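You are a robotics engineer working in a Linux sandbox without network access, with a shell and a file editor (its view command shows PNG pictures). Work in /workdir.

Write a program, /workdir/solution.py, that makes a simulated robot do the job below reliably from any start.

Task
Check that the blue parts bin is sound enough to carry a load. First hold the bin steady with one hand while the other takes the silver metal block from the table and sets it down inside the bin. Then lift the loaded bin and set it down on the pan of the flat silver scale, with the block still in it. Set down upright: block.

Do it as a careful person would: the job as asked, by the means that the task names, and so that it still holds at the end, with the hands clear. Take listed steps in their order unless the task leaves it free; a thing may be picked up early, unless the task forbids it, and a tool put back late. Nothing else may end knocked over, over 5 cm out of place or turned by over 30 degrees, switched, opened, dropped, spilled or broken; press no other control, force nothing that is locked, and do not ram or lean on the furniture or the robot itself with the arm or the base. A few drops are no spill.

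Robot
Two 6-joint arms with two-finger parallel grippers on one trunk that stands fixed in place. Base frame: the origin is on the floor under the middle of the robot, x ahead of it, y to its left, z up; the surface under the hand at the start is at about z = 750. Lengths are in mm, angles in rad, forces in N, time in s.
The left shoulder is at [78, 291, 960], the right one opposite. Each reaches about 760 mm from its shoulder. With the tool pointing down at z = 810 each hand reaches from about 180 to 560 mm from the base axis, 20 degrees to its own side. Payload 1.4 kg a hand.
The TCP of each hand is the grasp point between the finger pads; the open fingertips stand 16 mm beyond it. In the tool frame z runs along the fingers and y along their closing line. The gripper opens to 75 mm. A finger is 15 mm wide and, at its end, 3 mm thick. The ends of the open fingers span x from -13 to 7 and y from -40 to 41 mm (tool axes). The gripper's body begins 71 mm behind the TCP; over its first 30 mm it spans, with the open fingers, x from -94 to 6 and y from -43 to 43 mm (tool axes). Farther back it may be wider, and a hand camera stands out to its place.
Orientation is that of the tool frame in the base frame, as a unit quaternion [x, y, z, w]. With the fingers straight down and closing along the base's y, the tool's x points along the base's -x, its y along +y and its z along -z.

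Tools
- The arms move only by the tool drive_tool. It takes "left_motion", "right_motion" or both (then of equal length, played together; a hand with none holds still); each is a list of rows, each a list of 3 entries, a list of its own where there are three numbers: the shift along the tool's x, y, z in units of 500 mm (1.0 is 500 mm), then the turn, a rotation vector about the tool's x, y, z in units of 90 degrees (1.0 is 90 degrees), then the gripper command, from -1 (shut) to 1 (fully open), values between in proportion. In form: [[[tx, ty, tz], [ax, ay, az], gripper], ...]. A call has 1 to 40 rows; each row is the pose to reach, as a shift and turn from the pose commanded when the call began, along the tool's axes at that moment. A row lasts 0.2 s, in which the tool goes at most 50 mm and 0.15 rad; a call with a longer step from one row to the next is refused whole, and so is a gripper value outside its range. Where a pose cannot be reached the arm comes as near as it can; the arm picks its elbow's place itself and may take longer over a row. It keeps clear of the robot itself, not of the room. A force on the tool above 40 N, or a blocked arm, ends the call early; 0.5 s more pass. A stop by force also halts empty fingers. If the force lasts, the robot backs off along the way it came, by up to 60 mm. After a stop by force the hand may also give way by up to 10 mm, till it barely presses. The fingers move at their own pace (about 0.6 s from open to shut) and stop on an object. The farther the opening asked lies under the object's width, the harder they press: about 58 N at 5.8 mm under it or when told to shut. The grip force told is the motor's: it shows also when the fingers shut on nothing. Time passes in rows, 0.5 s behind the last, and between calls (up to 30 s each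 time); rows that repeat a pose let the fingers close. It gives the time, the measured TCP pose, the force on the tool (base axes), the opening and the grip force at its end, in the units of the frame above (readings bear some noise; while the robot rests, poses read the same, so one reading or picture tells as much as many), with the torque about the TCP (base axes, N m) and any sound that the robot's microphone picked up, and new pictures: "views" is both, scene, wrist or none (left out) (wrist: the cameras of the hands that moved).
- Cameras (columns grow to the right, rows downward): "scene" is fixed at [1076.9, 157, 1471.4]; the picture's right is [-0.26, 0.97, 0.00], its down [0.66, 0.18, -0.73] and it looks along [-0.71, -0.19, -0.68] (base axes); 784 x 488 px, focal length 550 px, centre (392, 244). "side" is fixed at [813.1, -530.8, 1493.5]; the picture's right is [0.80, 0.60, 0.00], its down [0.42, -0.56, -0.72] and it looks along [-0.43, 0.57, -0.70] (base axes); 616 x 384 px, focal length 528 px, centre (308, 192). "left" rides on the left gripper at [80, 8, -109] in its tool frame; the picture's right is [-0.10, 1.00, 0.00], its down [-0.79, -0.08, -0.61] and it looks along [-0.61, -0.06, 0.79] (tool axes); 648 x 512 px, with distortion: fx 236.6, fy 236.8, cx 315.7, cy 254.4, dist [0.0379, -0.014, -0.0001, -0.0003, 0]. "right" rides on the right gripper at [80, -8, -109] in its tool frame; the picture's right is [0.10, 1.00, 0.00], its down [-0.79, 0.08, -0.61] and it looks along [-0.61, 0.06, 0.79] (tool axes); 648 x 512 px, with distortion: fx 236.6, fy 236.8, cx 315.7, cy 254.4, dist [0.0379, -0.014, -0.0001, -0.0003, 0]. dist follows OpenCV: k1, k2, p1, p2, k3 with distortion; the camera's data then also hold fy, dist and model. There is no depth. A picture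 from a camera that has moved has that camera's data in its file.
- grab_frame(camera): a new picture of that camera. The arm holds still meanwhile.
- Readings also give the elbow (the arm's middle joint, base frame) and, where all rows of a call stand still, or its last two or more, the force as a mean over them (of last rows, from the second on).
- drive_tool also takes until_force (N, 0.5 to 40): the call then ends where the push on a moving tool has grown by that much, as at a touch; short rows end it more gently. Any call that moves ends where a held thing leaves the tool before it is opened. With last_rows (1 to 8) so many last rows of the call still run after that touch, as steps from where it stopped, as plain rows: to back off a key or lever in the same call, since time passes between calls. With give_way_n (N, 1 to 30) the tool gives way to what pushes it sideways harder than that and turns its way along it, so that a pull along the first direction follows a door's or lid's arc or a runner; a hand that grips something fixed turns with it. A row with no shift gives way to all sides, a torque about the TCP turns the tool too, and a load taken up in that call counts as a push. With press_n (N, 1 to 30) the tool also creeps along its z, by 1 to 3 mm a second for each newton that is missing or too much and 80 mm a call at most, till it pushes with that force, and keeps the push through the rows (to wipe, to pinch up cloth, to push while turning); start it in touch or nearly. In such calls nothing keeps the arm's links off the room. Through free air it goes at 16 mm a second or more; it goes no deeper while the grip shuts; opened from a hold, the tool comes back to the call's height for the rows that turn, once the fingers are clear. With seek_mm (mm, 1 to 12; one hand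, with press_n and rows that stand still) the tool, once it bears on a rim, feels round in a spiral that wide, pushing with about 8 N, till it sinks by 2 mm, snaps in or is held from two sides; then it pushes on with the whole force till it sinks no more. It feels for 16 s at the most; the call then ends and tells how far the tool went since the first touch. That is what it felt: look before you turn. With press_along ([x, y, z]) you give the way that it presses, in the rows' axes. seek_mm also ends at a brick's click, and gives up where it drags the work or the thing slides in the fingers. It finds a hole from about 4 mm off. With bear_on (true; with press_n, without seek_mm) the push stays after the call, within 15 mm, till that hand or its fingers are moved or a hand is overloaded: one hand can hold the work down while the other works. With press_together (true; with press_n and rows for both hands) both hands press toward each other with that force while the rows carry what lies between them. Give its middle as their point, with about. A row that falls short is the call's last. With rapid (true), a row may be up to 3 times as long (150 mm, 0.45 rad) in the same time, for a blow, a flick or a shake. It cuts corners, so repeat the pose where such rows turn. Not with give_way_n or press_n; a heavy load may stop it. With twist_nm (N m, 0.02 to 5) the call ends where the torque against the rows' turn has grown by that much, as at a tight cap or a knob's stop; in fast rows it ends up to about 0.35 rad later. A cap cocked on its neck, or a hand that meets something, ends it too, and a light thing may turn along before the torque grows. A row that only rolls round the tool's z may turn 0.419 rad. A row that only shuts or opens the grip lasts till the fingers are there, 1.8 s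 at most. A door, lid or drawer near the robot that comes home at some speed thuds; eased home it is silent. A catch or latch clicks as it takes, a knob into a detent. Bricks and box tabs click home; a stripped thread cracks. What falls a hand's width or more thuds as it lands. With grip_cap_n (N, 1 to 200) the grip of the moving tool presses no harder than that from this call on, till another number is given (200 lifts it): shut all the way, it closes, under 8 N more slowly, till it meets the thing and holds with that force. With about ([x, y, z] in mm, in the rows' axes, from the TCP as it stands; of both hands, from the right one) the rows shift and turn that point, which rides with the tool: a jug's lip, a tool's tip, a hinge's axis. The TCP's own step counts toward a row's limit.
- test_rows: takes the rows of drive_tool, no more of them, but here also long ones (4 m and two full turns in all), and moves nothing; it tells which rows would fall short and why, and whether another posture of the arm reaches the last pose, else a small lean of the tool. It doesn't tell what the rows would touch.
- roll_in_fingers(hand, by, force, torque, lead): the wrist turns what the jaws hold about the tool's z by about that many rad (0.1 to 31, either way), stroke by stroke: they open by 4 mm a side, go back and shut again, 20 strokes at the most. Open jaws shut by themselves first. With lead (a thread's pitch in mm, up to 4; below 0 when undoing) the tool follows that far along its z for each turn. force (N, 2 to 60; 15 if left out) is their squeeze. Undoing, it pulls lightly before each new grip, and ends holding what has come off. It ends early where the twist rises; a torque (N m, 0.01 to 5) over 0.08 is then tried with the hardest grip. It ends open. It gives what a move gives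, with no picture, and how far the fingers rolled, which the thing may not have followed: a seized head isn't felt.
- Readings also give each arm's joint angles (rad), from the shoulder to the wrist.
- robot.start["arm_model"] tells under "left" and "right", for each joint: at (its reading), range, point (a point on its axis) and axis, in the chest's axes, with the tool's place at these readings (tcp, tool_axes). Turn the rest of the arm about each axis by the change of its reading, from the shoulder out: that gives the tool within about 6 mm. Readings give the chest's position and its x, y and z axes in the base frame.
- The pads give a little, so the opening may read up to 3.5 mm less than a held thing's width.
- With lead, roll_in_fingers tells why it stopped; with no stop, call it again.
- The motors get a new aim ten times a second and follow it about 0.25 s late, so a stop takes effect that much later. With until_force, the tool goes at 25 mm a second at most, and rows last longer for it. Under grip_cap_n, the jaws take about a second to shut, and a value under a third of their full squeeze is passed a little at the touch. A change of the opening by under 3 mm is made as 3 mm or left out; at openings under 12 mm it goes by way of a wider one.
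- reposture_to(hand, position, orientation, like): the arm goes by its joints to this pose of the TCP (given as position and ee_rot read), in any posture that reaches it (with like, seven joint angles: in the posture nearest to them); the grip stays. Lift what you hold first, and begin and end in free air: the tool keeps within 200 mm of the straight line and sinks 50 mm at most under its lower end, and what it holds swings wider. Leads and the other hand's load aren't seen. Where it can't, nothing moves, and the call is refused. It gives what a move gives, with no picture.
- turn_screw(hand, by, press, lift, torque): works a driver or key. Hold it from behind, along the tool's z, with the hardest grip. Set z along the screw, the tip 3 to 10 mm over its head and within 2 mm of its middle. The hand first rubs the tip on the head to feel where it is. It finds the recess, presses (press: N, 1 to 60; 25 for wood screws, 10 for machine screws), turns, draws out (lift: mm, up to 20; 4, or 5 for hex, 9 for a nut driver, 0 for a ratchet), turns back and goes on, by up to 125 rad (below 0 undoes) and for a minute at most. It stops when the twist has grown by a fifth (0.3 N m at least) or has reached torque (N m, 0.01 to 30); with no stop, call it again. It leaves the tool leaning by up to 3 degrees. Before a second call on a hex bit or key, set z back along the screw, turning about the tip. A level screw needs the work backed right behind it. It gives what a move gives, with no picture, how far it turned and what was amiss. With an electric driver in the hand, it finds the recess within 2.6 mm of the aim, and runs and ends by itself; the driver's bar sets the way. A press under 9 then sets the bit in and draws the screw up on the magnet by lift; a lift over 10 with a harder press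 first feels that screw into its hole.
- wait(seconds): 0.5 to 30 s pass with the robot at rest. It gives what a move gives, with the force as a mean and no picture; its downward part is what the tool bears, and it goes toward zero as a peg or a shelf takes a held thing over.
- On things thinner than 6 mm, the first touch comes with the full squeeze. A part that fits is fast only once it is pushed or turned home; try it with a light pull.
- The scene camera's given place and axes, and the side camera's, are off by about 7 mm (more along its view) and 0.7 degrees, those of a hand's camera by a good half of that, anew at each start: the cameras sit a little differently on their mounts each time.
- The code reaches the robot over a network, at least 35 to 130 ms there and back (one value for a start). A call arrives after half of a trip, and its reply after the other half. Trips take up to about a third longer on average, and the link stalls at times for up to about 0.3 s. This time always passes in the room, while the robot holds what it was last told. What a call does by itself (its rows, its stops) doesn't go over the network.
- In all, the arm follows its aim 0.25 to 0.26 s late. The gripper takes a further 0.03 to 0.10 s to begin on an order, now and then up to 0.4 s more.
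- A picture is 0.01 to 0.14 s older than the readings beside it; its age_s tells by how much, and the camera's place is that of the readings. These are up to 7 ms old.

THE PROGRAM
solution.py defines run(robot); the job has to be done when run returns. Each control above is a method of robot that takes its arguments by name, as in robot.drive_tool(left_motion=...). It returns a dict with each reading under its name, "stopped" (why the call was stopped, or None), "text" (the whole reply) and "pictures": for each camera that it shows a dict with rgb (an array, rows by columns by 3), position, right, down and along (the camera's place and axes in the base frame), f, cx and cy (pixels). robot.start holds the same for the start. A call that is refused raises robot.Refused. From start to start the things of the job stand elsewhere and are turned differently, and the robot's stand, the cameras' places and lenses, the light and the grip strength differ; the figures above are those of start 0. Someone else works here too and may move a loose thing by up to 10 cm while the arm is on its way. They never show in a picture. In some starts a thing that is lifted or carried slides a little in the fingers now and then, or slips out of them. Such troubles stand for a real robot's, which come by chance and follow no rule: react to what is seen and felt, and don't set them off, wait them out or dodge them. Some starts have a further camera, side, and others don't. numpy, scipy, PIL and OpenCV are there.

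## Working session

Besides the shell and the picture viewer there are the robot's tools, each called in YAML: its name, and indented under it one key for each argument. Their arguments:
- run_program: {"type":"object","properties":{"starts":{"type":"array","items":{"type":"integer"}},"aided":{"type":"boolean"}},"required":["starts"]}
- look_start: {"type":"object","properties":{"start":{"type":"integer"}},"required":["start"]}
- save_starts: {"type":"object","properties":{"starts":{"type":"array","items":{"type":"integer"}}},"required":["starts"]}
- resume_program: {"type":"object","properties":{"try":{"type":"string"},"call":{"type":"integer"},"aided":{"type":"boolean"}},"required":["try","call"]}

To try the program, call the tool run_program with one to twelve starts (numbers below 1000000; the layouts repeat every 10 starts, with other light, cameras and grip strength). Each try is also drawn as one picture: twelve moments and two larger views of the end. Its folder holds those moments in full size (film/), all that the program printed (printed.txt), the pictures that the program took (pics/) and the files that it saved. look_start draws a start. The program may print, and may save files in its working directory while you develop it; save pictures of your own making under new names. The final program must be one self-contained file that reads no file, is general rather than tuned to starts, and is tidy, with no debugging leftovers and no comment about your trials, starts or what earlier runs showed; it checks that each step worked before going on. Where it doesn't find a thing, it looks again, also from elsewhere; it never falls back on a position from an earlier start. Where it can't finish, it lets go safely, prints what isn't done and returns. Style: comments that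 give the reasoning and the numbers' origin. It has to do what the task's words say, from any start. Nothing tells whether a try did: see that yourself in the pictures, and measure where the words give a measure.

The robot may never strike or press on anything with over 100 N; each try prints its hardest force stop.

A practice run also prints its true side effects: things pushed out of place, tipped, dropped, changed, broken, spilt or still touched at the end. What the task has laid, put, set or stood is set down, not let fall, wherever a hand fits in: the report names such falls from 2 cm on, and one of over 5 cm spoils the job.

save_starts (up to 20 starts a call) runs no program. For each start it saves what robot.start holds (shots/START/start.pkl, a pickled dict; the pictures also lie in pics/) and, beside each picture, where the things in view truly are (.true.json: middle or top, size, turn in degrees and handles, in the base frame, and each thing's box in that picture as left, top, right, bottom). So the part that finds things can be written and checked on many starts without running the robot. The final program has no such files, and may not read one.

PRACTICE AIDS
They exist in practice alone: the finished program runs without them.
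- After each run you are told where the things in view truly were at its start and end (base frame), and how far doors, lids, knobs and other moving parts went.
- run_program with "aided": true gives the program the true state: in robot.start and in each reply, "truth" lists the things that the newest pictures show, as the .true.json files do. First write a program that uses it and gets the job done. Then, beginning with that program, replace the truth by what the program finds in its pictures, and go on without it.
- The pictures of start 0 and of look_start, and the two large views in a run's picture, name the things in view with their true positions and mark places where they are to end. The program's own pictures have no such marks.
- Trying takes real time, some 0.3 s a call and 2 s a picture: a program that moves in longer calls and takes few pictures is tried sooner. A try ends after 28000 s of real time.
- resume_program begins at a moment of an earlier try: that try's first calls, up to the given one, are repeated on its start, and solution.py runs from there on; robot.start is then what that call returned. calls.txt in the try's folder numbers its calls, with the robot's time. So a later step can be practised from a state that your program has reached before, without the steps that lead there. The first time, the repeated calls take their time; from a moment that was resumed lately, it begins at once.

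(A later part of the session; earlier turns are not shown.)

```bash
cd /workdir && sed -n 801,1190p solution.py
```

```text
        a, b = first * a, second * b
        edges.append((corner(a + b - along), corner(a + b + along), a, b))
    return edges


def bin_point(x, y, z, inset=0.0):
    """The point of the bin's outside at height z; x and y run from -1 to 1."""
    half = BIN_FOOT + (BIN_TOP - BIN_FOOT) * z / BIN_HEIGHT
    return np.array([x * (half[0] - inset), y * half[1], z])


def bin_model():
    """The bin's edges, and its walls as quadrilaterals."""
    top, low = BIN_HEIGHT, BIN_FRONT_HEIGHT
    edges = [edge for edge in box_edges(lambda s: bin_point(s[0], s[1], top * (s[2] > 0)))
             if not (edge[2][1] < 0 and edge[3][2] > 0)]  # no rim over the front
    edges.append((bin_point(-1, -1, low, BIN_POST), bin_point(1, -1, low, BIN_POST), (0, -1, 0), UP))
    walls = [[bin_point(x, y, 0) for x, y in ((-1, -1), (1, -1), (1, 1), (-1, 1))]]
    for y, high in ((-1, low), (1, top)):
        walls.append([bin_point(x, y, z) for x, z in ((-1, 0), (1, 0), (1, high), (-1, high))])
    for x in (-1, 1):
        post = [bin_point(x, -1, z, inset) for z, inset in ((low, BIN_POST), (top, BIN_POST), (top, 0), (low, 0))]
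        walls += [post, [bin_point(x, y, z) for y, z in ((-1, 0), (1, 0), (1, top), (-1, top))]]
        edges.append((post[0], post[1], (0, -1, 0), UP))
    shape = Shape(edges, 12)
    # In a search the white label on the front would pass for the table under its foot.
    shape.weights[(shape.points[:, 1] < 1 - BIN_FOOT[1]) & (shape.points[:, 2] < 1)] = 0
    return shape, np.array(walls)


def scale_model():
    """The straight parts of the edge of the scale's plate."""
    edges = []
    for normal, along in ((np.roll([s, 0], k), np.roll([0, 1], k)) for s in (-1, 1) for k in (0, 1)):
        start, end = (np.r_[normal * SCALE + s * along * (SCALE - SCALE_CORNER), SCALE_HEIGHT] for s in (-1, 1))
        edges.append((start, end, UP, UP))
    return Shape(edges, 12, np.r_[SCALE, SCALE_HEIGHT])


def block_model(half):
    return Shape(box_edges(lambda signs: signs * half), 7, half, -half[2])


BIN_SHAPE, BIN_WALLS = bin_model()
SCALE_SHAPE = scale_model()
BLOCK_SHAPE, LYING_SHAPE = block_model(BLOCK), block_model(BLOCK[[0, 2, 1]])


def bin_hits(bin_pose, eye, rays):
    """For each ray from eye, after how many of its lengths it meets the bin (inf if it does not)."""
    eye, rays = to_local(bin_pose, eye), rays @ bin_pose[1]
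    corners = BIN_WALLS - eye
    normals = np.cross(corners[:, 1] - corners[:, 0], corners[:, 2] - corners[:, 1])
    sides = np.einsum("wck,nk->nwc", np.cross(corners, np.roll(corners, -1, axis=1)), rays)
    depth = (normals * corners[:, 0]).sum(1) / (rays @ normals.T + 1e-9)
    inside = (sides > 0).all(2) | (sides < 0).all(2)
    return np.where(inside & (depth > 0), depth, np.inf).min(1)


def colour_scores(view, shape, places, axes):
    """For arrays of poses, how surely the thing's top is metal and the table around it is not."""
    top, around = (view.project(places[:, None] + points @ axes.transpose(0, 2, 1))
                   for points in (shape.top, shape.around))
    metal, other = (view.look_up(image, pixels).sum(1) / np.maximum(view.shows(pixels).sum(1), 3)
                    for image, pixels in ((view.metal, top), (view.other, around)))
    return np.clip(2.5 * metal - 1.25, 0, 1) * np.clip(4 * other - 0.6, 0, 1)


def edge_scores(view, shape, places, axes, blur):
    """For arrays of poses, how much of the thing's visible edges the picture shows (1 at best)."""
    grain, scores = view.grain(shape, blur), [np.zeros(0)]
    for first in range(0, len(places), 1000):  # in batches, to bound the memory
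        place, back = places[first:first + 1000, None], axes[first:first + 1000].transpose(0, 2, 1)
        points = place + shape.points @ back
        eye = ((view.pose[0] - place) @ back.transpose(0, 2, 1))[:, 0]
        a, b = (eye @ normals.T > (shape.points * normals).sum(1) for normals in shape.normals)
        pixels = view.project(points)
        way = (view.project(points + shape.directions @ back) - pixels).view(complex)[..., 0] + 1e-9
        # Within the bin all is blue, so only its outline counts.
        length = np.minimum(np.abs(way), 5) * shape.weights * (a ^ b if shape is BIN_SHAPE else a | b)
        match = (view.look_up(grain, pixels) * way.conj() / way).real
        # A hidden edge is neither for nor against a pose; it counts half as a missing one.
        scores.append((match * length).sum(1) / ((1 + view.shows(pixels)) / 2 * length + 1e-6).sum(1))
    return np.concatenate(scores)


def find_edges(view, shape, pose, reach):
    """Look across the thing's visible edges, up to reach pixels each way, for the edge in the picture.

    Gives the points looked from (thing's frame), the direction across, the pixel found and its weight.
    """
    eye, points = view.pose[0], to_world(pose, shape.points)
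    if shape is BIN_SHAPE:
        # On the outline, a ray passing 2 mm aside meets the bin on one side only.
        aside = np.cross(points - eye, shape.directions @ pose[1].T)
        aside *= 2 / np.linalg.norm(aside, axis=1, keepdims=True)
        a, b = (np.isfinite(bin_hits(pose, eye, points + s * aside - eye)) for s in (1, -1))
        used, sign = a ^ b, np.where(a, 1, -1)
    else:
        sight = to_local(pose, eye) - shape.points
        used, sign = np.any([(sight * normals).sum(1) > 0 for normals in shape.normals], axis=0), 1
    pixels = view.project(points)
    way = view.project(points + shape.directions @ pose[1].T) - pixels
    across = (sign * np.array([-way[:, 1], way[:, 0]]) / (np.linalg.norm(way, axis=1) + 1e-9)).T
    used &= view.shows(pixels - 3 * across) & view.shows(pixels + 3 * across)
    pixels, across = pixels[used], across[used]

    offsets = np.arange(-reach - 1.0, reach + 1.1, 0.5)
    line = pixels[:, None] + offsets[:, None] * across[:, None]
    profiles = sample(view.light, line), sample(view.chill, line)
    light, chill = (profile[:, 4:] - profile[:, :-4] for profile in profiles)
    strength = np.hypot(light, 3 * chill)
    if shape is BIN_SHAPE:  # a step towards blue; seen at a slant, a wall mirrors the table and looks grey
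        before, after = (sample(view.warmth, line[:, 2:-2] + s * across[:, None]) for s in (-3, 3))
        strength = 3 * np.maximum(chill, 0) * ((before > -0.2) & (after < 0.03) & (before - after > 0.1))
    strength *= view.shows(line[:, 2:-2])
    peaks = np.pad((strength[:, 1:-1] >= strength[:, :-2]) & (strength[:, 1:-1] > strength[:, 2:]), ((0, 0), (1, 1)))
    clear = peaks * strength**2 / (strength**2 + 0.1**2)
    best = (clear * np.exp(-(offsets[2:-2] / reach) ** 2)).argmax(1)
    rows = np.arange(len(best))
    return shape.points[used], across, line[rows, best + 2], clear[rows, best]


def fit(things, views, reaches=(10, 7, 5, 3, 2, 2)):
    """Move things and cameras, each within its leeway, till the edges lie on those in the pictures.

    things are (shape, pose, leeway). Gives their poses and the share of each one's edges
    found in each view; the views keep their new errors. Edges are sought within reaches (mm).
    """
    prior = np.array([np.zeros(6)] * len(things) + [view.expected for view in views])
    leeway = np.array([thing[2] for thing in things] + [view.leeway for view in views])
    state = np.array([np.zeros(6)] * len(things) + [view.error for view in views])
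    shares = np.zeros((len(things), len(views)))
    for span in reaches:
        normal, gradient = np.eye(state.size), ((prior - state) / leeway).ravel()
        for (t, (shape, start, _)), (v, view) in itertools.product(enumerate(things), enumerate(views, len(things))):
            reach = round(np.clip(span * view.magnification(start[0]), 3, 30))
            local, across, found, weight = find_edges(view, shape, corrected(start, state[t], start[0]), reach)

            def misses(change):
                points = to_world(corrected(start, state[t] + change[:6], start[0]), local)
                camera = corrected(view.given, state[v] + change[6:], view.pivot)
                return ((found - view.project(points, camera)) * across).sum(1)

            miss = misses(np.zeros(12))
            slopes = np.array([(miss - misses(change)) * 100 for change in np.diag(np.r_[leeway[t], leeway[v]]) / 100])
            shares[t, v - len(things)] = (weight * (np.abs(miss) < 1.6)).sum() / (len(miss) + 5)
            # Far misses are mostly other edges. The errors of neighbouring points go together,
            # so each counts as good to 2 pixels only.
            weight = weight / (1 + (2 * miss / reach) ** 2) ** 2 / 2**2
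            index = np.r_[6 * t:6 * t + 6, 6 * v:6 * v + 6]
            normal[np.ix_(index, index)] += slopes * weight @ slopes.T
            gradient[index] += slopes * weight @ miss
        state += np.linalg.solve(normal, gradient).reshape(-1, 6) * leeway
        for view, error in zip(views, state[len(things):]):
            view.error = error.copy()
    return [corrected(pose, error, pose[0]) for (_, pose, _), error in zip(things, state)], shares


def search(shape, views, base, reach, step, turns, allowed, hand_doubts):
    """Try the thing at shifts of up to reach and at turns about the vertical, from the pose base.

    Finds the pose that the views together like best, and gives for each view the score and the pose
    of its own best match near that: within 1.5 times its camera's doubt, or hand_doubts times a hand's.
    """
    offsets = step * np.arange(-(reach // step), reach // step + 1.0)
    dx, dy, index = combinations(offsets, offsets, np.arange(len(turns)))
    places, axes = base[0] + np.c_[dx, dy, 0 * dx], (yawed(turns) @ base[1])[index]
    spots = places[::len(turns)]
    free = allowed(spots) if allowed else True
    expected = np.linalg.norm(spots - base[0], axis=1) < 35
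    size, total, volumes = (len(offsets), len(offsets), len(turns)), 0, []
    for view in views:
        # First the cheap test: however it is turned, the thing's core has its colour.
        # Near where it is expected, the core may as well be hidden.
        pixels = view.project(spots[:, None] + shape.core)
        core = view.look_up(view.blue if shape is BIN_SHAPE else view.metal, pixels).sum(1)
        likely = core >= 0.5 * ~expected + 0.55 * view.shows(pixels).sum(1)
        tried = np.flatnonzero(np.repeat(free & likely, len(turns)))
        colours = np.ones(len(tried)) if shape is BIN_SHAPE else colour_scores(view, shape, places[tried], axes[tried])
        alive, volume = tried[colours > 0], np.zeros(len(places))
        blur = np.clip(0.5 * step * view.magnification(base[0]), 1.3, 6)  # half a step of the search
        volume[alive] = colours[colours > 0] * edge_scores(view, shape, places[alive], axes[alive], blur)
        cells = round((hand_doubts if view.camera in OTHER else 1.5) * view.doubt(base[0]) / step)
        volumes.append((volume.reshape(size), cells))
        # Any picture has chance matches of about 0.25; only what is beyond that adds up.
        excess, width = np.maximum(volume - 0.25, 0).reshape(size), 2 * cells + 1
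        nearby = maximum_filter(excess, (width, width, 3), mode=("nearest", "nearest", "wrap"))
        total = total + nearby + excess / width**2
    (x, y, k), matches = np.unravel_index(total.argmax(), size), []
    for volume, cells in volumes:
        near = [np.clip(np.arange(i - cells, i + cells + 1), 0, len(offsets) - 1) for i in (x, y)]
        xs, ys, ks = combinations(*near, [k - 1, k, k + 1])
        scores = volume[xs, ys, ks % len(turns)]  # after all its turns a shape looks as it did at first
        own = scores.argmax()
        angle = turns[0] + ks[own] * (turns[1] - turns[0])
        matches.append((scores[own], (base[0] + [offsets[xs[own]], offsets[ys[own]], 0], yawed(angle) @ base[1])))
    return matches


Sighting = namedtuple("Sighting", "score pose views")
NOTHING = Sighting(0.0, None, [])
SEEN = 0.42  # true matches score 0.45 to 0.9, chance ones up to 0.4
FAINT = 0.3  # but metal against the grey floor has next to no outline, and a tipped camera misses more of it
QUARTER_TURNS, END_OVER_END = yawed(np.arange(4) * np.pi / 2), turn([np.pi, 0, 0])
LEVEL = np.array([20, 20, 0.01, 1e-4, 1e-4, 0.2])  # leeway of a thing that rests on something level
KNOWN = spread(0.01, 1e-4)                         # and of one that is taken as known


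def best_of(sightings):
    return max(sightings, key=lambda sighting: sighting.score)


def search_camera(shape, view, pose):
    """Try many errors of a camera, ever closer round the best; gives that score and where the thing then seems to be.

    A hand's camera may be tipped by several degrees, which no level pose of a large thing close by makes up for.
    """
    draws, best = np.random.default_rng(0).standard_normal((800, 6)), np.zeros(6)
    for width, blur in ((1.3, 6), (0.5, 3.5), (0.2, 2)):
        errors = best + width * view.leeway * draws
        axes = turn(errors[:, 3:])
        places, axes = view.pivot + axes @ (pose[0] - view.pivot) + errors[:, :3], axes @ pose[1]
        scores = edge_scores(view, shape, places, axes, blur) - 0.006 * ((errors / view.leeway) ** 2).sum(1)
        best = errors[scores.argmax()]
    return scores.max(), corrected(pose, best, view.pivot)


def locate(shape, views, base, reach, step, turns, allowed=None, expected=False):
    """Search for a thing, then fit it and the cameras that see it. The score adds up over these views.

    If the thing is expected at base, a hand has come to look at it. Its middling match about there is worth a closer
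    try, and a good one may be far off: as the wrist turns, its error can swing from one extreme to the other.
    """
    matches = search(shape, views, base, reach, step, np.asarray(turns) * DEG, allowed, 4 if expected else 1.5)
    faint = [expected and view.camera in OTHER and FAINT < score < 0.6 and gap(own, base)[0] < 35
             for view, (score, own) in zip(views, matches)]
    trust = [score**3 / view.doubt(base[0]) * (score > SEEN or retry)
             for view, (score, _), retry in zip(views, matches, faint)]
    if not max(trust):
        return NOTHING
    pose, scores = matches[np.argmax(trust)][1], {}
    for view, (score, own), retry in zip(views, matches, faint):
        if retry or shape is BIN_SHAPE and view.camera in OTHER:
            starts = [own, base] if retry else [pose]
            score, own = max((search_camera(shape, view, start) for start in starts), key=lambda match: match[0])
        if score > SEEN:
            view = copy(view)
            view.align(own, pose)
            scores[view] = score
    (pose,), (shares,) = fit([(shape, pose, LEVEL)], list(scores))
    # A hand is mostly 2 to 6 degrees off its reading: a match that needs far more is false, as is one lost in the fit.
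    seen = [view for view, share in zip(scores, shares) if share > 0.25 and np.linalg.norm(view.error[3:]) < 9 * DEG]
    return Sighting(0.25 + sum(scores[view] - 0.25 for view in seen), pose, seen) if seen else NOTHING


def display_first(views, scale):
    """The scale's outline is the same both ways round; the end with display and button has far more edges."""
    x, y = combinations(np.arange(-40.0, 66.0, 4.0), np.arange(-98.0, -73.0, 4.0))
    strip, votes = np.c_[x, y, np.full(len(x), SCALE_HEIGHT)], 0.0
    for view in views:
        busy = np.abs(view.grain(SCALE_SHAPE, 1.0))
        for way in (1, -1):
            pixels = view.project(to_world(scale, strip * [way, way, 1]))
            votes += way * (view.look_up(busy, pixels) - 0.12 * view.shows(pixels)).sum()
    return scale if votes > 0 else (scale[0], scale[1] @ yawed(np.pi))


def scale_uncovered(view, scale, bin_pose):
    """The share of the scale's plate in place of which the view shows wood."""
    x, y = combinations(*(np.linspace(-half, half, 12) for half in SCALE - 12))
    plate, eye = to_world(scale, np.c_[x, y, np.full(len(x), SCALE_HEIGHT)]), view.pose[0]
    in_sight = np.isinf(bin_hits(bin_pose, eye, plate - eye))  # the bin's label has the colour of wood
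    return (view.look_up(view.wood, view.project(plate)) * in_sight).mean()


def same_way(found, before):
    """Of the eight frames that fit the found block, the one that goes best with its pose before."""
    top = before[1][:, 2]
    if abs(top @ found[1][:, 2]) < 0.5:  # the upper end of a toppled block points the way it went
        top = np.sign(top[2]) * (found[0] - before[0]) * [1, 1, 0] + UP
    axes = found[1] if top @ found[1][:, 2] > 0 else found[1] @ END_OVER_END
    return found[0], max(axes @ QUARTER_TURNS, key=lambda axes: np.trace(axes.T @ before[1]))


def long_faces(block):
    """The poses of the block's four long faces: origin in the face's middle, y its outward normal."""
    return [(block[0] + BLOCK[1] * axes[:, 1], axes) for axes in block[1] @ QUARTER_TURNS]


def read_face(view, face):
    """How much of the variation on a long face a label explains: above zero towards +z, below towards -z.

    The label is a lighter or darker patch with a dark line of text. None where the face is not well seen.
    """
    sight = to_local(face, view.pose[0])
    squareness = sight[1] / np.linalg.norm(sight)
    detail = squareness * view.magnification(face[0])  # pixels per mm
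    x, z = combinations(np.arange(-14.0, 15.0), np.arange(-21.0, 22.0))
    pixels = view.project(to_world(face, np.c_[x, 0 * x, z]))
    if squareness < 0.35 or detail < 0.2 or view.shows(pixels).mean() < 0.95:
        return None
    light, plain = sample(view.light, pixels), [np.ones(len(x)), x, z, z**2]

    def regress(columns):
        weights = np.linalg.lstsq(np.transpose(columns), light, rcond=None)[0]
        return weights, np.mean((light - weights @ columns) ** 2)

    def patch(half, middle):  # as blurred as in the picture
        return np.prod([1 + np.tanh((h - np.abs(q)) * detail) for h, q in zip(half, (x, z - middle))], axis=0) / 4

    variation, scores = regress(plain)[1], [0.0]
    for end, off in itertools.product((1, -1), (-3, -1.5, 0, 1.5, 3)):  # the pose may be off by some mm
        weights, rest = regress(plain + [patch(half, end * LABEL_RISE + off) for half in (LABEL, LABEL_TEXT)])
        if weights[-1] < 0:
            scores.append(end * (variation - rest) / (variation + 0.015**2))  # 0.015: the pictures' grain
    return max(scores, key=abs)


def follow(shape, views, guesses, leeway):
    """Fit a thing that may be off the ground from each guess, the likeliest first; scores the share of edges found."""
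    best = NOTHING
    for guess in guesses:
        copies = [copy(view) for view in views]
        (pose,), shares = fit([(shape, guess, leeway)], copies, (24, 18, 13, 10, 7, 5, 3, 2))
        score = np.sort(shares[0])[-2:].mean()  # one view of several may have it hidden
        if score > best.score + 0.04:
            best = Sighting(score, pose, copies)
    return best


def shows_table(views, points):
    """For an array of points at the table's height, whether one of the views has wood there."""
    return np.any([view.look_up(view.other * (view.warmth > -0.02) * (view.warmth < 0.4), view.project(points)) > 0.6
                   for view in views], axis=0)


# ---------------------------------------------------------------- arms and cameras

ROW_TIME, MAX_ROWS = 0.2, 40  # from the description of drive_tool, as are the units below
SHIFT_UNIT, TURN_UNIT = 500.0, np.pi / 2
FREE, CAREFUL, GENTLE = 200.0, 110.0, 55.0  # top speeds in mm/s
RADIAN = 330.0                              # a turn of 1 rad counts as this many mm
HANGING_LAG, MOST_LAG = 45.0, 125.0         # with the bin off the ground the tool hangs 50 to 95 mm from its aim
# How far off a camera may be, from the robot's description; each match of it with the others narrows that.
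HAND_LEEWAY, FIXED_LEEWAY, LEAST_LEEWAY = spread(9, 3 * DEG), spread(6, 0.6 * DEG), spread(1.5, 0.15 * DEG)


def way_length(a, b):
    distance, angle = gap(a, b)
    return max(distance, RADIAN * angle)


class Link:
    """The robot, with its latest readings and the pictures taken since."""

    def __init__(self, robot):
        self.robot = robot
        self.reply = robot.start
        self.pictures = dict(robot.start["pictures"])

    def drive(self, hand, rows, **options):
        try:
            self.reply = self.robot.drive_tool(**{hand + "_motion": rows}, views="none", **options)
        except self.robot.Refused as refusal:
            raise Trouble(f"the {hand} arm refused a move: {refusal}")
        self.pictures = {}

    def reposture(self, hand, pose):
        """Command a pose outright, in the arm's present posture. Tells whether the robot agreed."""
        quaternion = Rotation.from_matrix(pose[1]).as_quat().tolist()
        try:
            self.reply = self.robot.reposture_to(hand=hand, position=pose[0].tolist(), orientation=quaternion,
                                                 like=self.reply[hand + "_joint angles"])
        except self.robot.Refused:
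            return False
        self.pictures = {}
        return True

    def picture(self, camera):
        if camera not in self.pictures:
            self.pictures[camera] = self.robot.grab_frame(camera=camera)["pictures"][camera]
        return self.pictures[camera]


class Arm:
    """One arm. Three poses matter: the commanded one (aim), the one read, and the true one.

    The joints are soft, so a load pulls the read pose centimetres off the aim. The true
    pose is a few degrees and mm off the read one; the hand's camera tells by how much.
```

```bash
cd /workdir && sed -n 1191,1580p solution.py
```

```text
    """

    def __init__(self, link, hand):
        self.link, self.hand = link, hand
        self.aim = self.read
        self.error, self.leeway = np.zeros(6), HAND_LEEWAY
        self.asked_opening = FULL_OPENING
        self.grip = None     # the tool's pose in the frame of what it grips
        self.refuge = None   # where to put that thing in case of trouble, as long as it is off the ground

    @property
    def read(self):
        reply = self.link.reply
        return np.array(reply[self.hand + "_position"]), Rotation.from_quat(reply[self.hand + "_ee_rot"]).as_matrix()

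    @property
    def pose(self):
        return corrected(self.read, self.error, self.read[0])

    @property
    def held_pose(self):
        return compose(self.pose, inverse(self.grip))

    @property
    def opening(self):
        return self.link.reply[self.hand + "_opening"]

    @property
    def has_lost_it(self):
        return self.grip is not None and self.opening < 1  # empty fingers read 0, on the bin's wall about 3

    def held_turned(self, angle):
        """The held thing's pose, had it turned between the pads by this angle."""
        return compose((self.pose[0], self.pose[1] @ turn([0, angle, 0])), inverse(self.grip))

    def balls(self):
        return balls_at(self.hand, self.pose, self.opening)

    def set_aim(self, aim):
        """Command this aim outright. Rows count from the robot's own aim, which is not told and may be astray."""
        self.aim = aim
        self.link.reposture(self.hand, aim)

    def arrive(self, way):
        """Note where a move of the aim through these poses ended, and raise what went wrong. Tells if it was whole."""
        stopped = self.link.reply["stopped"]
        short = re.search(r"out of reach.*?row (\d+)", self.link.reply["text"])  # this ends a call as well
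        if stopped:
            self.set_aim(self.read)
        elif short:  # the row before that one could be reached, and bears the load
            self.set_aim([self.aim, *way][int(short[1]) - 1])
        else:
            self.aim = way[-1]
        if self.has_lost_it:
            raise Trouble(f"it slipped out of the {self.hand} hand")
        if stopped:
            raise Trouble(f"the {self.hand} arm stopped: {stopped}")
        return not short

    def drive(self, aim, speed, rest=1, **options):
        """Take the aim along a straight line, easing in and out, and rest there for some rows."""
        length = way_length(self.aim, aim)
        # The hand's error changes with posture: after 400 mm it is as good as unknown.
        self.leeway = np.minimum(self.leeway + HAND_LEEWAY * length / 400, HAND_LEEWAY)
        count = int(np.pi / 2 * length / (speed * ROW_TIME)) + 1
        shares = np.r_[(1 - np.cos(np.pi * np.arange(1, count + 1) / count)) / 2, np.ones(rest)]
        way, fingers = list(zip(*between(self.aim, aim, shares))), 2 * self.asked_opening / FULL_OPENING - 1
        for first in range(0, len(way), MAX_ROWS):
            part = way[first:first + MAX_ROWS]
            steps = [compose(inverse(self.aim), pose) for pose in part]
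            rows = [[(shift / SHIFT_UNIT).tolist(), (turn_vector(axes) / TURN_UNIT).tolist(), fingers]
                    for shift, axes in steps]
            self.link.drive(self.hand, rows, **options)
            if not self.arrive(part):
                break
        if way_length(self.aim, aim) > 45:  # a smaller miss is left to the checks of the step in hand
            raise Trouble(f"the {self.hand} hand can't reach so far")

    @property
    def lag(self):
        return gap(self.aim, self.read)[0]

    def aim_for(self, goal, lead):
        """The aim that takes the tool to a true pose; with lead, it stays as far ahead of the tool as it is now."""
        place, axes = goal[0] - self.error[:3], turn(-self.error[3:]) @ goal[1]
        if not lead:
            return place, axes
        ahead = np.maximum(self.aim[0] - self.read[0], [-np.inf, -np.inf, -12])  # friction asks no more downwards
        return place + ahead, self.aim[1] @ self.read[1].T @ axes

    def move(self, goal, speed, lead=False):
        """Go to a true pose."""
        if lead and self.lag > MOST_LAG:
            self.set_aim(self.read)
            raise Trouble(f"something holds the {self.hand} hand back")
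        aim = self.aim_for(goal, lead)
        # drive_tool may take the sag under the bin for a blocked arm, and then lets it drop by that much.
        # So short steps of a hanging load go by the joints, with the check above in place of that one.
        if lead and self.lag > HANGING_LAG and way_length(self.aim, aim) < 60 and self.link.reposture(self.hand, aim):
            self.arrive([aim])
        else:
            self.drive(aim, speed)

    def settle(self, goal, within, tries=3):
        """Lead the aim by what is still missing, till the tool is within (mm, rad) of a true pose."""
        for _ in range(tries):
            if not differ(self.pose, goal, *within):
                return
            self.move(goal, GENTLE, lead=True)

    def wipe(self, stroke, force):
        """Press straight down with this force, keep it up through a level stroke, and come off again."""
        goal, press = self.read[0] + stroke, {"press_n": force, "press_along": (-UP @ self.aim[1]).tolist()}
        self.drive(self.aim, GENTLE, **press)
        for _ in range(2):  # against the friction the tool trails its aim by about 35 mm
            self.drive(shifted(self.aim, (goal - self.read[0]) * [1, 1, 0]), GENTLE, **press)
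        self.set_aim(shifted(self.read, 20 * UP))

    def set_opening(self, opening):
        self.asked_opening = opening
        self.drive(self.aim, GENTLE, rest=4)  # the fingers take up to 0.4 s to begin and 0.6 s to shut


# Points on the robot's own grey plastic: the top of the trunk's plate, and a gripper's back (tool frame).
PLATE_TOP = np.transpose(combinations(np.arange(-60, 150, 10), np.arange(-400, 401, 10), [852]))
GRIPPER_BACK = np.transpose(combinations([6], np.arange(-30, 31, 3), np.arange(-100, -74, 3)))


class Cameras:
    """Makes views of the latest pictures, and keeps what is learnt about the cameras' errors."""

    def __init__(self, link, arms):
        self.link, self.arms = link, arms
        self.fixed = [camera for camera in link.pictures if camera not in arms]
        self.mounts = {camera: SimpleNamespace(error=np.zeros(6), leeway=FIXED_LEEWAY) for camera in self.fixed} | arms
        self.casts = {}
        for camera in self.mounts:
            self.casts[camera] = self.colour_cast(camera)

    def colour_cast(self, camera):
        """The warmth that this camera gives to plain grey. It may be as large as that which tells wood from metal."""
        view = self.view(camera)
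        if camera in self.arms:
            pixels = view.project(to_world(self.arms[camera].read, GRIPPER_BACK))
        else:
            pixels = view.project(PLATE_TOP)
            pixels = pixels[view.shows(pixels)]
        warmth = sample(view.warmth, pixels)
        warmth = warmth[np.abs(warmth) < 0.3]  # the bin may stand in front
        return np.median(warmth) if len(warmth) > 50 else 0.0

    def view(self, camera):
        mount = self.mounts[camera]
        pivot = mount.read[0] if camera in self.arms else None
        view = View(camera, self.link.picture(camera), mount.error, mount.leeway, pivot, self.casts.get(camera, 0.0))
        for arm in self.arms.values():
            centres, radii = arm.balls()
            view.hide(centres, radii + (7 if arm is mount else 15))  # a hand's own place in its picture is better known
        return view

    def views(self, *arms):
        """The views of the fixed cameras and of these hands."""
        return [self.view(camera) for camera in self.fixed + [arm.hand for arm in arms]]

    def forget(self, fixed_too):
        """Learn the errors anew; a false match may have spoilt them."""
        for camera, mount in self.mounts.items():
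            if camera in self.arms or fixed_too:
                mount.error, mount.leeway = np.zeros(6), HAND_LEEWAY if camera in self.arms else FIXED_LEEWAY

    def adopt(self, sighting):
        for view in sighting.views:
            mount = self.mounts[view.camera]
            mount.error, mount.leeway = view.error, np.maximum(mount.leeway / 2, LEAST_LEEWAY)
        return sighting.pose


# ---------------------------------------------------------------- the job

ROUNDS = 30        # an untroubled job takes three
MOST_TROUBLES = 8  # in a row, with no hand getting hold of anything
MOVED_REACH = 130  # someone may move a thing by 100 mm
FALL_REACH = 240   # and a dropped block may tumble about as far before that
TABLE_MIDDLE, TABLE_REACH = standing(460, -30, 0), 430  # this square takes in all that the arms can work at
LAID = np.zeros(3), turn([np.pi / 2, 0, 0])  # the block's frame within that of the lying shape
SURE = {"bin": 0.55, "scale": 0.7, "block": 0.6}  # scores beyond those of chance matches, also of several views
# Where a hand goes to look for a thing that is not found; its camera sees 250 mm around each.
SWEEP = [np.array([x, y, TABLE_Z]) for x, y in ((450, 0), (620, 150), (330, -250), (330, 250), (600, -220))]


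class Job:
    """Works in rounds: look where everything is, then do the next step that this calls for."""

    def __init__(self, robot):
        self.link = Link(robot)
        self.arms = {hand: Arm(self.link, hand) for hand in OTHER}
        self.cameras = Cameras(self.link, self.arms)
        self.bin = self.block = self.scale = None  # their poses as last known
        self.holder = None     # the arm that has the bin by its wall
        self.loaded = False    # whether the block was set down in the bin and still stands there
        self.bin_fell = False  # whether the bin has slipped and not been set down since
        self.top_known = True  # whether the block's +z is surely its top; not so after a fall
        self.troubles = 0      # since a hand last got hold of something
        self.failed = []       # (hand, tool pose) of the grips tried since then

    @property
    def free_arms(self):
        return [arm for arm in self.arms.values() if arm is not self.holder]

    def room(self, arm, block=False, is_bare=None):
        return Room(self.bin, self.block if block else None, self.arms[OTHER[arm.hand]].balls(), is_bare, self.failed)

    # ---- what is the case

    def inside_bin(self, places):
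        return ground_distance(self.bin, places, BIN_FOOT - BLOCK[0] / 2) < 0

    def block_stands_in_bin(self):
        return is_upright(self.block) and self.inside_bin(self.block[0])

    def share_over_scale(self, bin_pose, margin=0):
        """The share of the bin's foot that is over the scale, or within margin of it."""
        x, y = combinations(np.linspace(-1, 1, 9), np.linspace(-1, 1, 13))
        foot = to_world(bin_pose, np.c_[x, y, 0 * x] * np.r_[BIN_FOOT, 0])
        return (ground_distance(self.scale, foot, SCALE - SCALE_CORNER) < SCALE_CORNER + margin).mean()

    def bin_on_pan(self):
        """Whether the bin's middle is well within the pan, and its foot off the tare button."""
        off = np.abs(to_local(self.scale, self.bin[0]) - PAN)
        return off[:2].max() < 50 and tare_clearance(self.scale, self.bin[0][None], self.bin[1][None])[0] > 2

    def note(self, name, pose):
        """The bin, the block or the scale is now at this pose; a block in the bin has gone along with it."""
        if name == "bin" and self.block is not None and self.inside_bin(self.block[0]):
            self.block = compose(pose, compose(inverse(self.bin), self.block))
        setattr(self, name, pose)

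    def rested(self, bin_pose):
        """The bin's pose, were it to stand level on the scale or on the table, whichever is more under it."""
        on_scale = self.share_over_scale(bin_pose) > 0.4
        return standing(*bin_pose[0][:2], yaw_of(bin_pose), TABLE_Z + SCALE_HEIGHT * on_scale)

    # ---- looking

    def see_bin(self, arms):
        """Find the resting bin, near where it was first: with an end hidden it looks the same both ways round."""
        views, found = self.cameras.views(*arms), NOTHING
        if self.bin is not None:
            found = locate(BIN_SHAPE, views, self.bin, MOVED_REACH, 10, np.arange(-90, 90, 7.5))
        if found.score < 0.5:
            found = best_of([found, locate(BIN_SHAPE, views, TABLE_MIDDLE, TABLE_REACH, 10, np.arange(0, 360, 7.5))])
        return found

    def see_footing(self, arms):
        """Find the bin and, by the scale, its height and lean too: it may stand on the plate or on its edge."""
        found = self.see_bin(arms)
        if not found.score or self.scale is None or not self.share_over_scale(found.pose, margin=20):
            return found
        guesses = [standing(*found.pose[0][:2], yaw_of(found.pose), TABLE_Z + height) for height in (SCALE_HEIGHT, 0)]
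        free = follow(BIN_SHAPE, found.views, guesses, spread(12, 5 * DEG))
        return free._replace(score=found.score) if free.score else found

    def see_scale(self, arms):
        """Find the scale. Under the bin it would seem to wander, so once known it moves only on clear signs."""
        views = [view.behind(self.bin, TABLE_Z + SCALE_HEIGHT) for view in self.cameras.views(*arms)]
        if self.scale is None:
            found = locate(SCALE_SHAPE, views, TABLE_MIDDLE, TABLE_REACH, 10, np.arange(0, 180, 5))
            return found._replace(pose=display_first(found.views, found.pose)) if found.score else found
        fixed = views[:len(self.cameras.fixed)]
        gone = max(scale_uncovered(view, self.scale, self.bin) for view in fixed) > 0.03
        found = locate(SCALE_SHAPE, views if gone else fixed, self.scale, MOVED_REACH, 10, np.arange(-60, 61, 5))
        if gone or found.score >= SURE["scale"] and differ(found.pose, self.scale, 15, 5 * DEG):
            return found
        return Sighting(np.inf, self.scale, [])

    def match_block(self, views, lying, in_bin, middle, reach, expected=False):
        """Search the views for the block, lying or standing, in the bin or on the table, within reach of middle."""
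        def on_table(places):
            reachable = np.min([np.linalg.norm(places - swivel, axis=1) for swivel in SWIVEL.values()], axis=0) < 700
            gaps = ground_distance(self.bin, places, BIN_FOOT), ground_distance(self.scale, places, SCALE)
            return reachable & (np.min(gaps, axis=0) > 5)

        last = self.block or TABLE_MIDDLE
        long_way = last[1][:, 2 if is_lying(last) else 1]
        shape, half, turns = (LYING_SHAPE, BLOCK[0], (-90, 90)) if lying else (BLOCK_SHAPE, BLOCK[2], (-40, 50))
        ground = self.bin[0][2] + BIN_FLOOR if in_bin else TABLE_Z
        found = locate(shape, [view.behind(self.bin, ground + 2 * half) for view in views],
                       standing(*middle[:2], np.arctan2(-long_way[0], long_way[1]), ground + half), reach, 6,
                       np.arange(*turns, 10), self.inside_bin if in_bin else on_table, expected)
        if not found.score:
            return found
        # A better match is asked far from where it was, and for a change of state with no fall known.
        far = self.block is None or np.abs(found.pose[0] - last[0])[:2].max() > MOVED_REACH
        changed = self.top_known and (lying, in_bin) != (is_lying(last), self.inside_bin(last[0]))
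        pose = same_way(compose(found.pose, LAID) if lying else found.pose, last)
        return Sighting(found.score - 0.15 * (far or changed), pose, found.views)

    def see_same_block(self, arms):
        """Find the block as it was, and about where it was."""
        views, place = self.cameras.views(*arms), self.block[0]
        for view in views:
            view.expect_block(place)
        state = is_lying(self.block), self.inside_bin(place), place, MOVED_REACH
        found = self.match_block(views, *state, expected=True)
        if found.score < SURE["block"]:  # a chance match of a fixed camera may have outweighed a hand's faint one
            found = best_of([found, self.match_block(views[len(self.cameras.fixed):], *state, expected=True)])
        return found

    def see_block(self, arms):
        """Find the block near where it was, standing or lying, in the bin or on the table.

        Failing that it is sought all over the table, but standing only: many a bright edge passes for a lying block.
        """
        views, found = self.cameras.views(*arms), NOTHING
        if self.block is not None:
            regions = [(False, self.block[0], reach) for reach in (MOVED_REACH, FALL_REACH)]
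            regions.append((True, self.bin[0], BIN_FOOT[1]))
            found = best_of(self.match_block(views, lying, *region) for lying in (False, True) for region in regions)
        if found.score >= SURE["block"]:
            return found
        return best_of([found, self.match_block(views, False, False, TABLE_MIDDLE[0], TABLE_REACH)])

    def make_out_block(self, arms):
        """Find the block. After a trouble, a hand checks from the sides what only one view shows:
        from one side, a lying block may pass for a standing one.
        """
        found = self.see_block(arms)
        if len(found.views) != 1 or self.top_known and not self.troubles:
            return found
        place, views = found.pose[0], [self.cameras.view(found.views[0].camera)]
        sight = views[0].pose[0] - place
        for angle, arm in itertools.product(np.arctan2(sight[1], sight[0]) + np.array([90, -90]) * DEG, arms):
            if len(found.views) == 1 and self.look_at(arm, place, (yawed(angle)[:, 0] + UP) / np.sqrt(2)):
                views.append(self.cameras.view(arm.hand))
                self.park(arm)
                for view in views:
                    view.expect_block(place)
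                matches = (self.match_block(views, lying, self.inside_bin(place), place, 60) for lying in (False, True))
                found = best_of([found, *matches])
        return found

    def look_at(self, arm, target, side):
        """Bring this hand's camera to see target from that side, if there is a way."""
        room = self.room(arm, block=True)
        for _, pose in plan_view(arm.hand, target, side, room):
            if plan_route(arm.hand, arm.pose, pose, room, FULL_OPENING):
                self.travel(arm, pose)
                return True
        return False

    def seek(self, name, see):
        """Look for a thing till it is surely seen, if need be with each free hand from several places; else None."""
        found, looker = see(self.free_arms), None
        hints = [at_height(pose, TABLE_Z + BLOCK[2])[0] for pose in (getattr(self, name), found.pose) if pose]
        for target, arm in itertools.product(hints + SWEEP, self.free_arms):
            if found.score >= SURE[name]:
                break
            self.park(looker)
            looker = arm
            if self.look_at(arm, target, UP):
                found = see(self.free_arms)
        if found.score >= SURE[name]:
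            self.note(name, self.cameras.adopt(found))
        self.park(looker)
        return found if found.score >= SURE[name] else None

    def find_top(self, found):
        """After a fall the block's ends look alike but for its label: look at face after face till that shows."""
        unread = [k for k, face in enumerate(long_faces(self.block)) if face[1][2, 1] > -0.5]
        looks = [(k, arm) for k in unread for arm in self.free_arms]
        while True:
            for view, k in itertools.product(found.views, list(unread)):
                score = read_face(view, long_faces(found.pose)[k])
                if score is not None and abs(score) > 0.55:  # a label scores over 0.8, a bare face under 0.25
                    self.block = self.block if score > 0 else (self.block[0], self.block[1] @ END_OVER_END)
                    self.top_known = True
                    return
                if score is not None and k in unread:
                    unread.remove(k)
            looks = [look for look in looks if look[0] in unread]
            if not looks:
                # The label may be underneath: then the block is stood up the likelier way, and read again.
                self.top_known = not is_lying(self.block)
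                return
            k, arm = looks.pop(0)
            place, axes = long_faces(self.block)[k]
            if self.look_at(arm, place, (axes[:, 1] + UP) / np.linalg.norm(axes[:, 1] + UP)):
                found = self.see_same_block([arm])
                self.park(arm)
```

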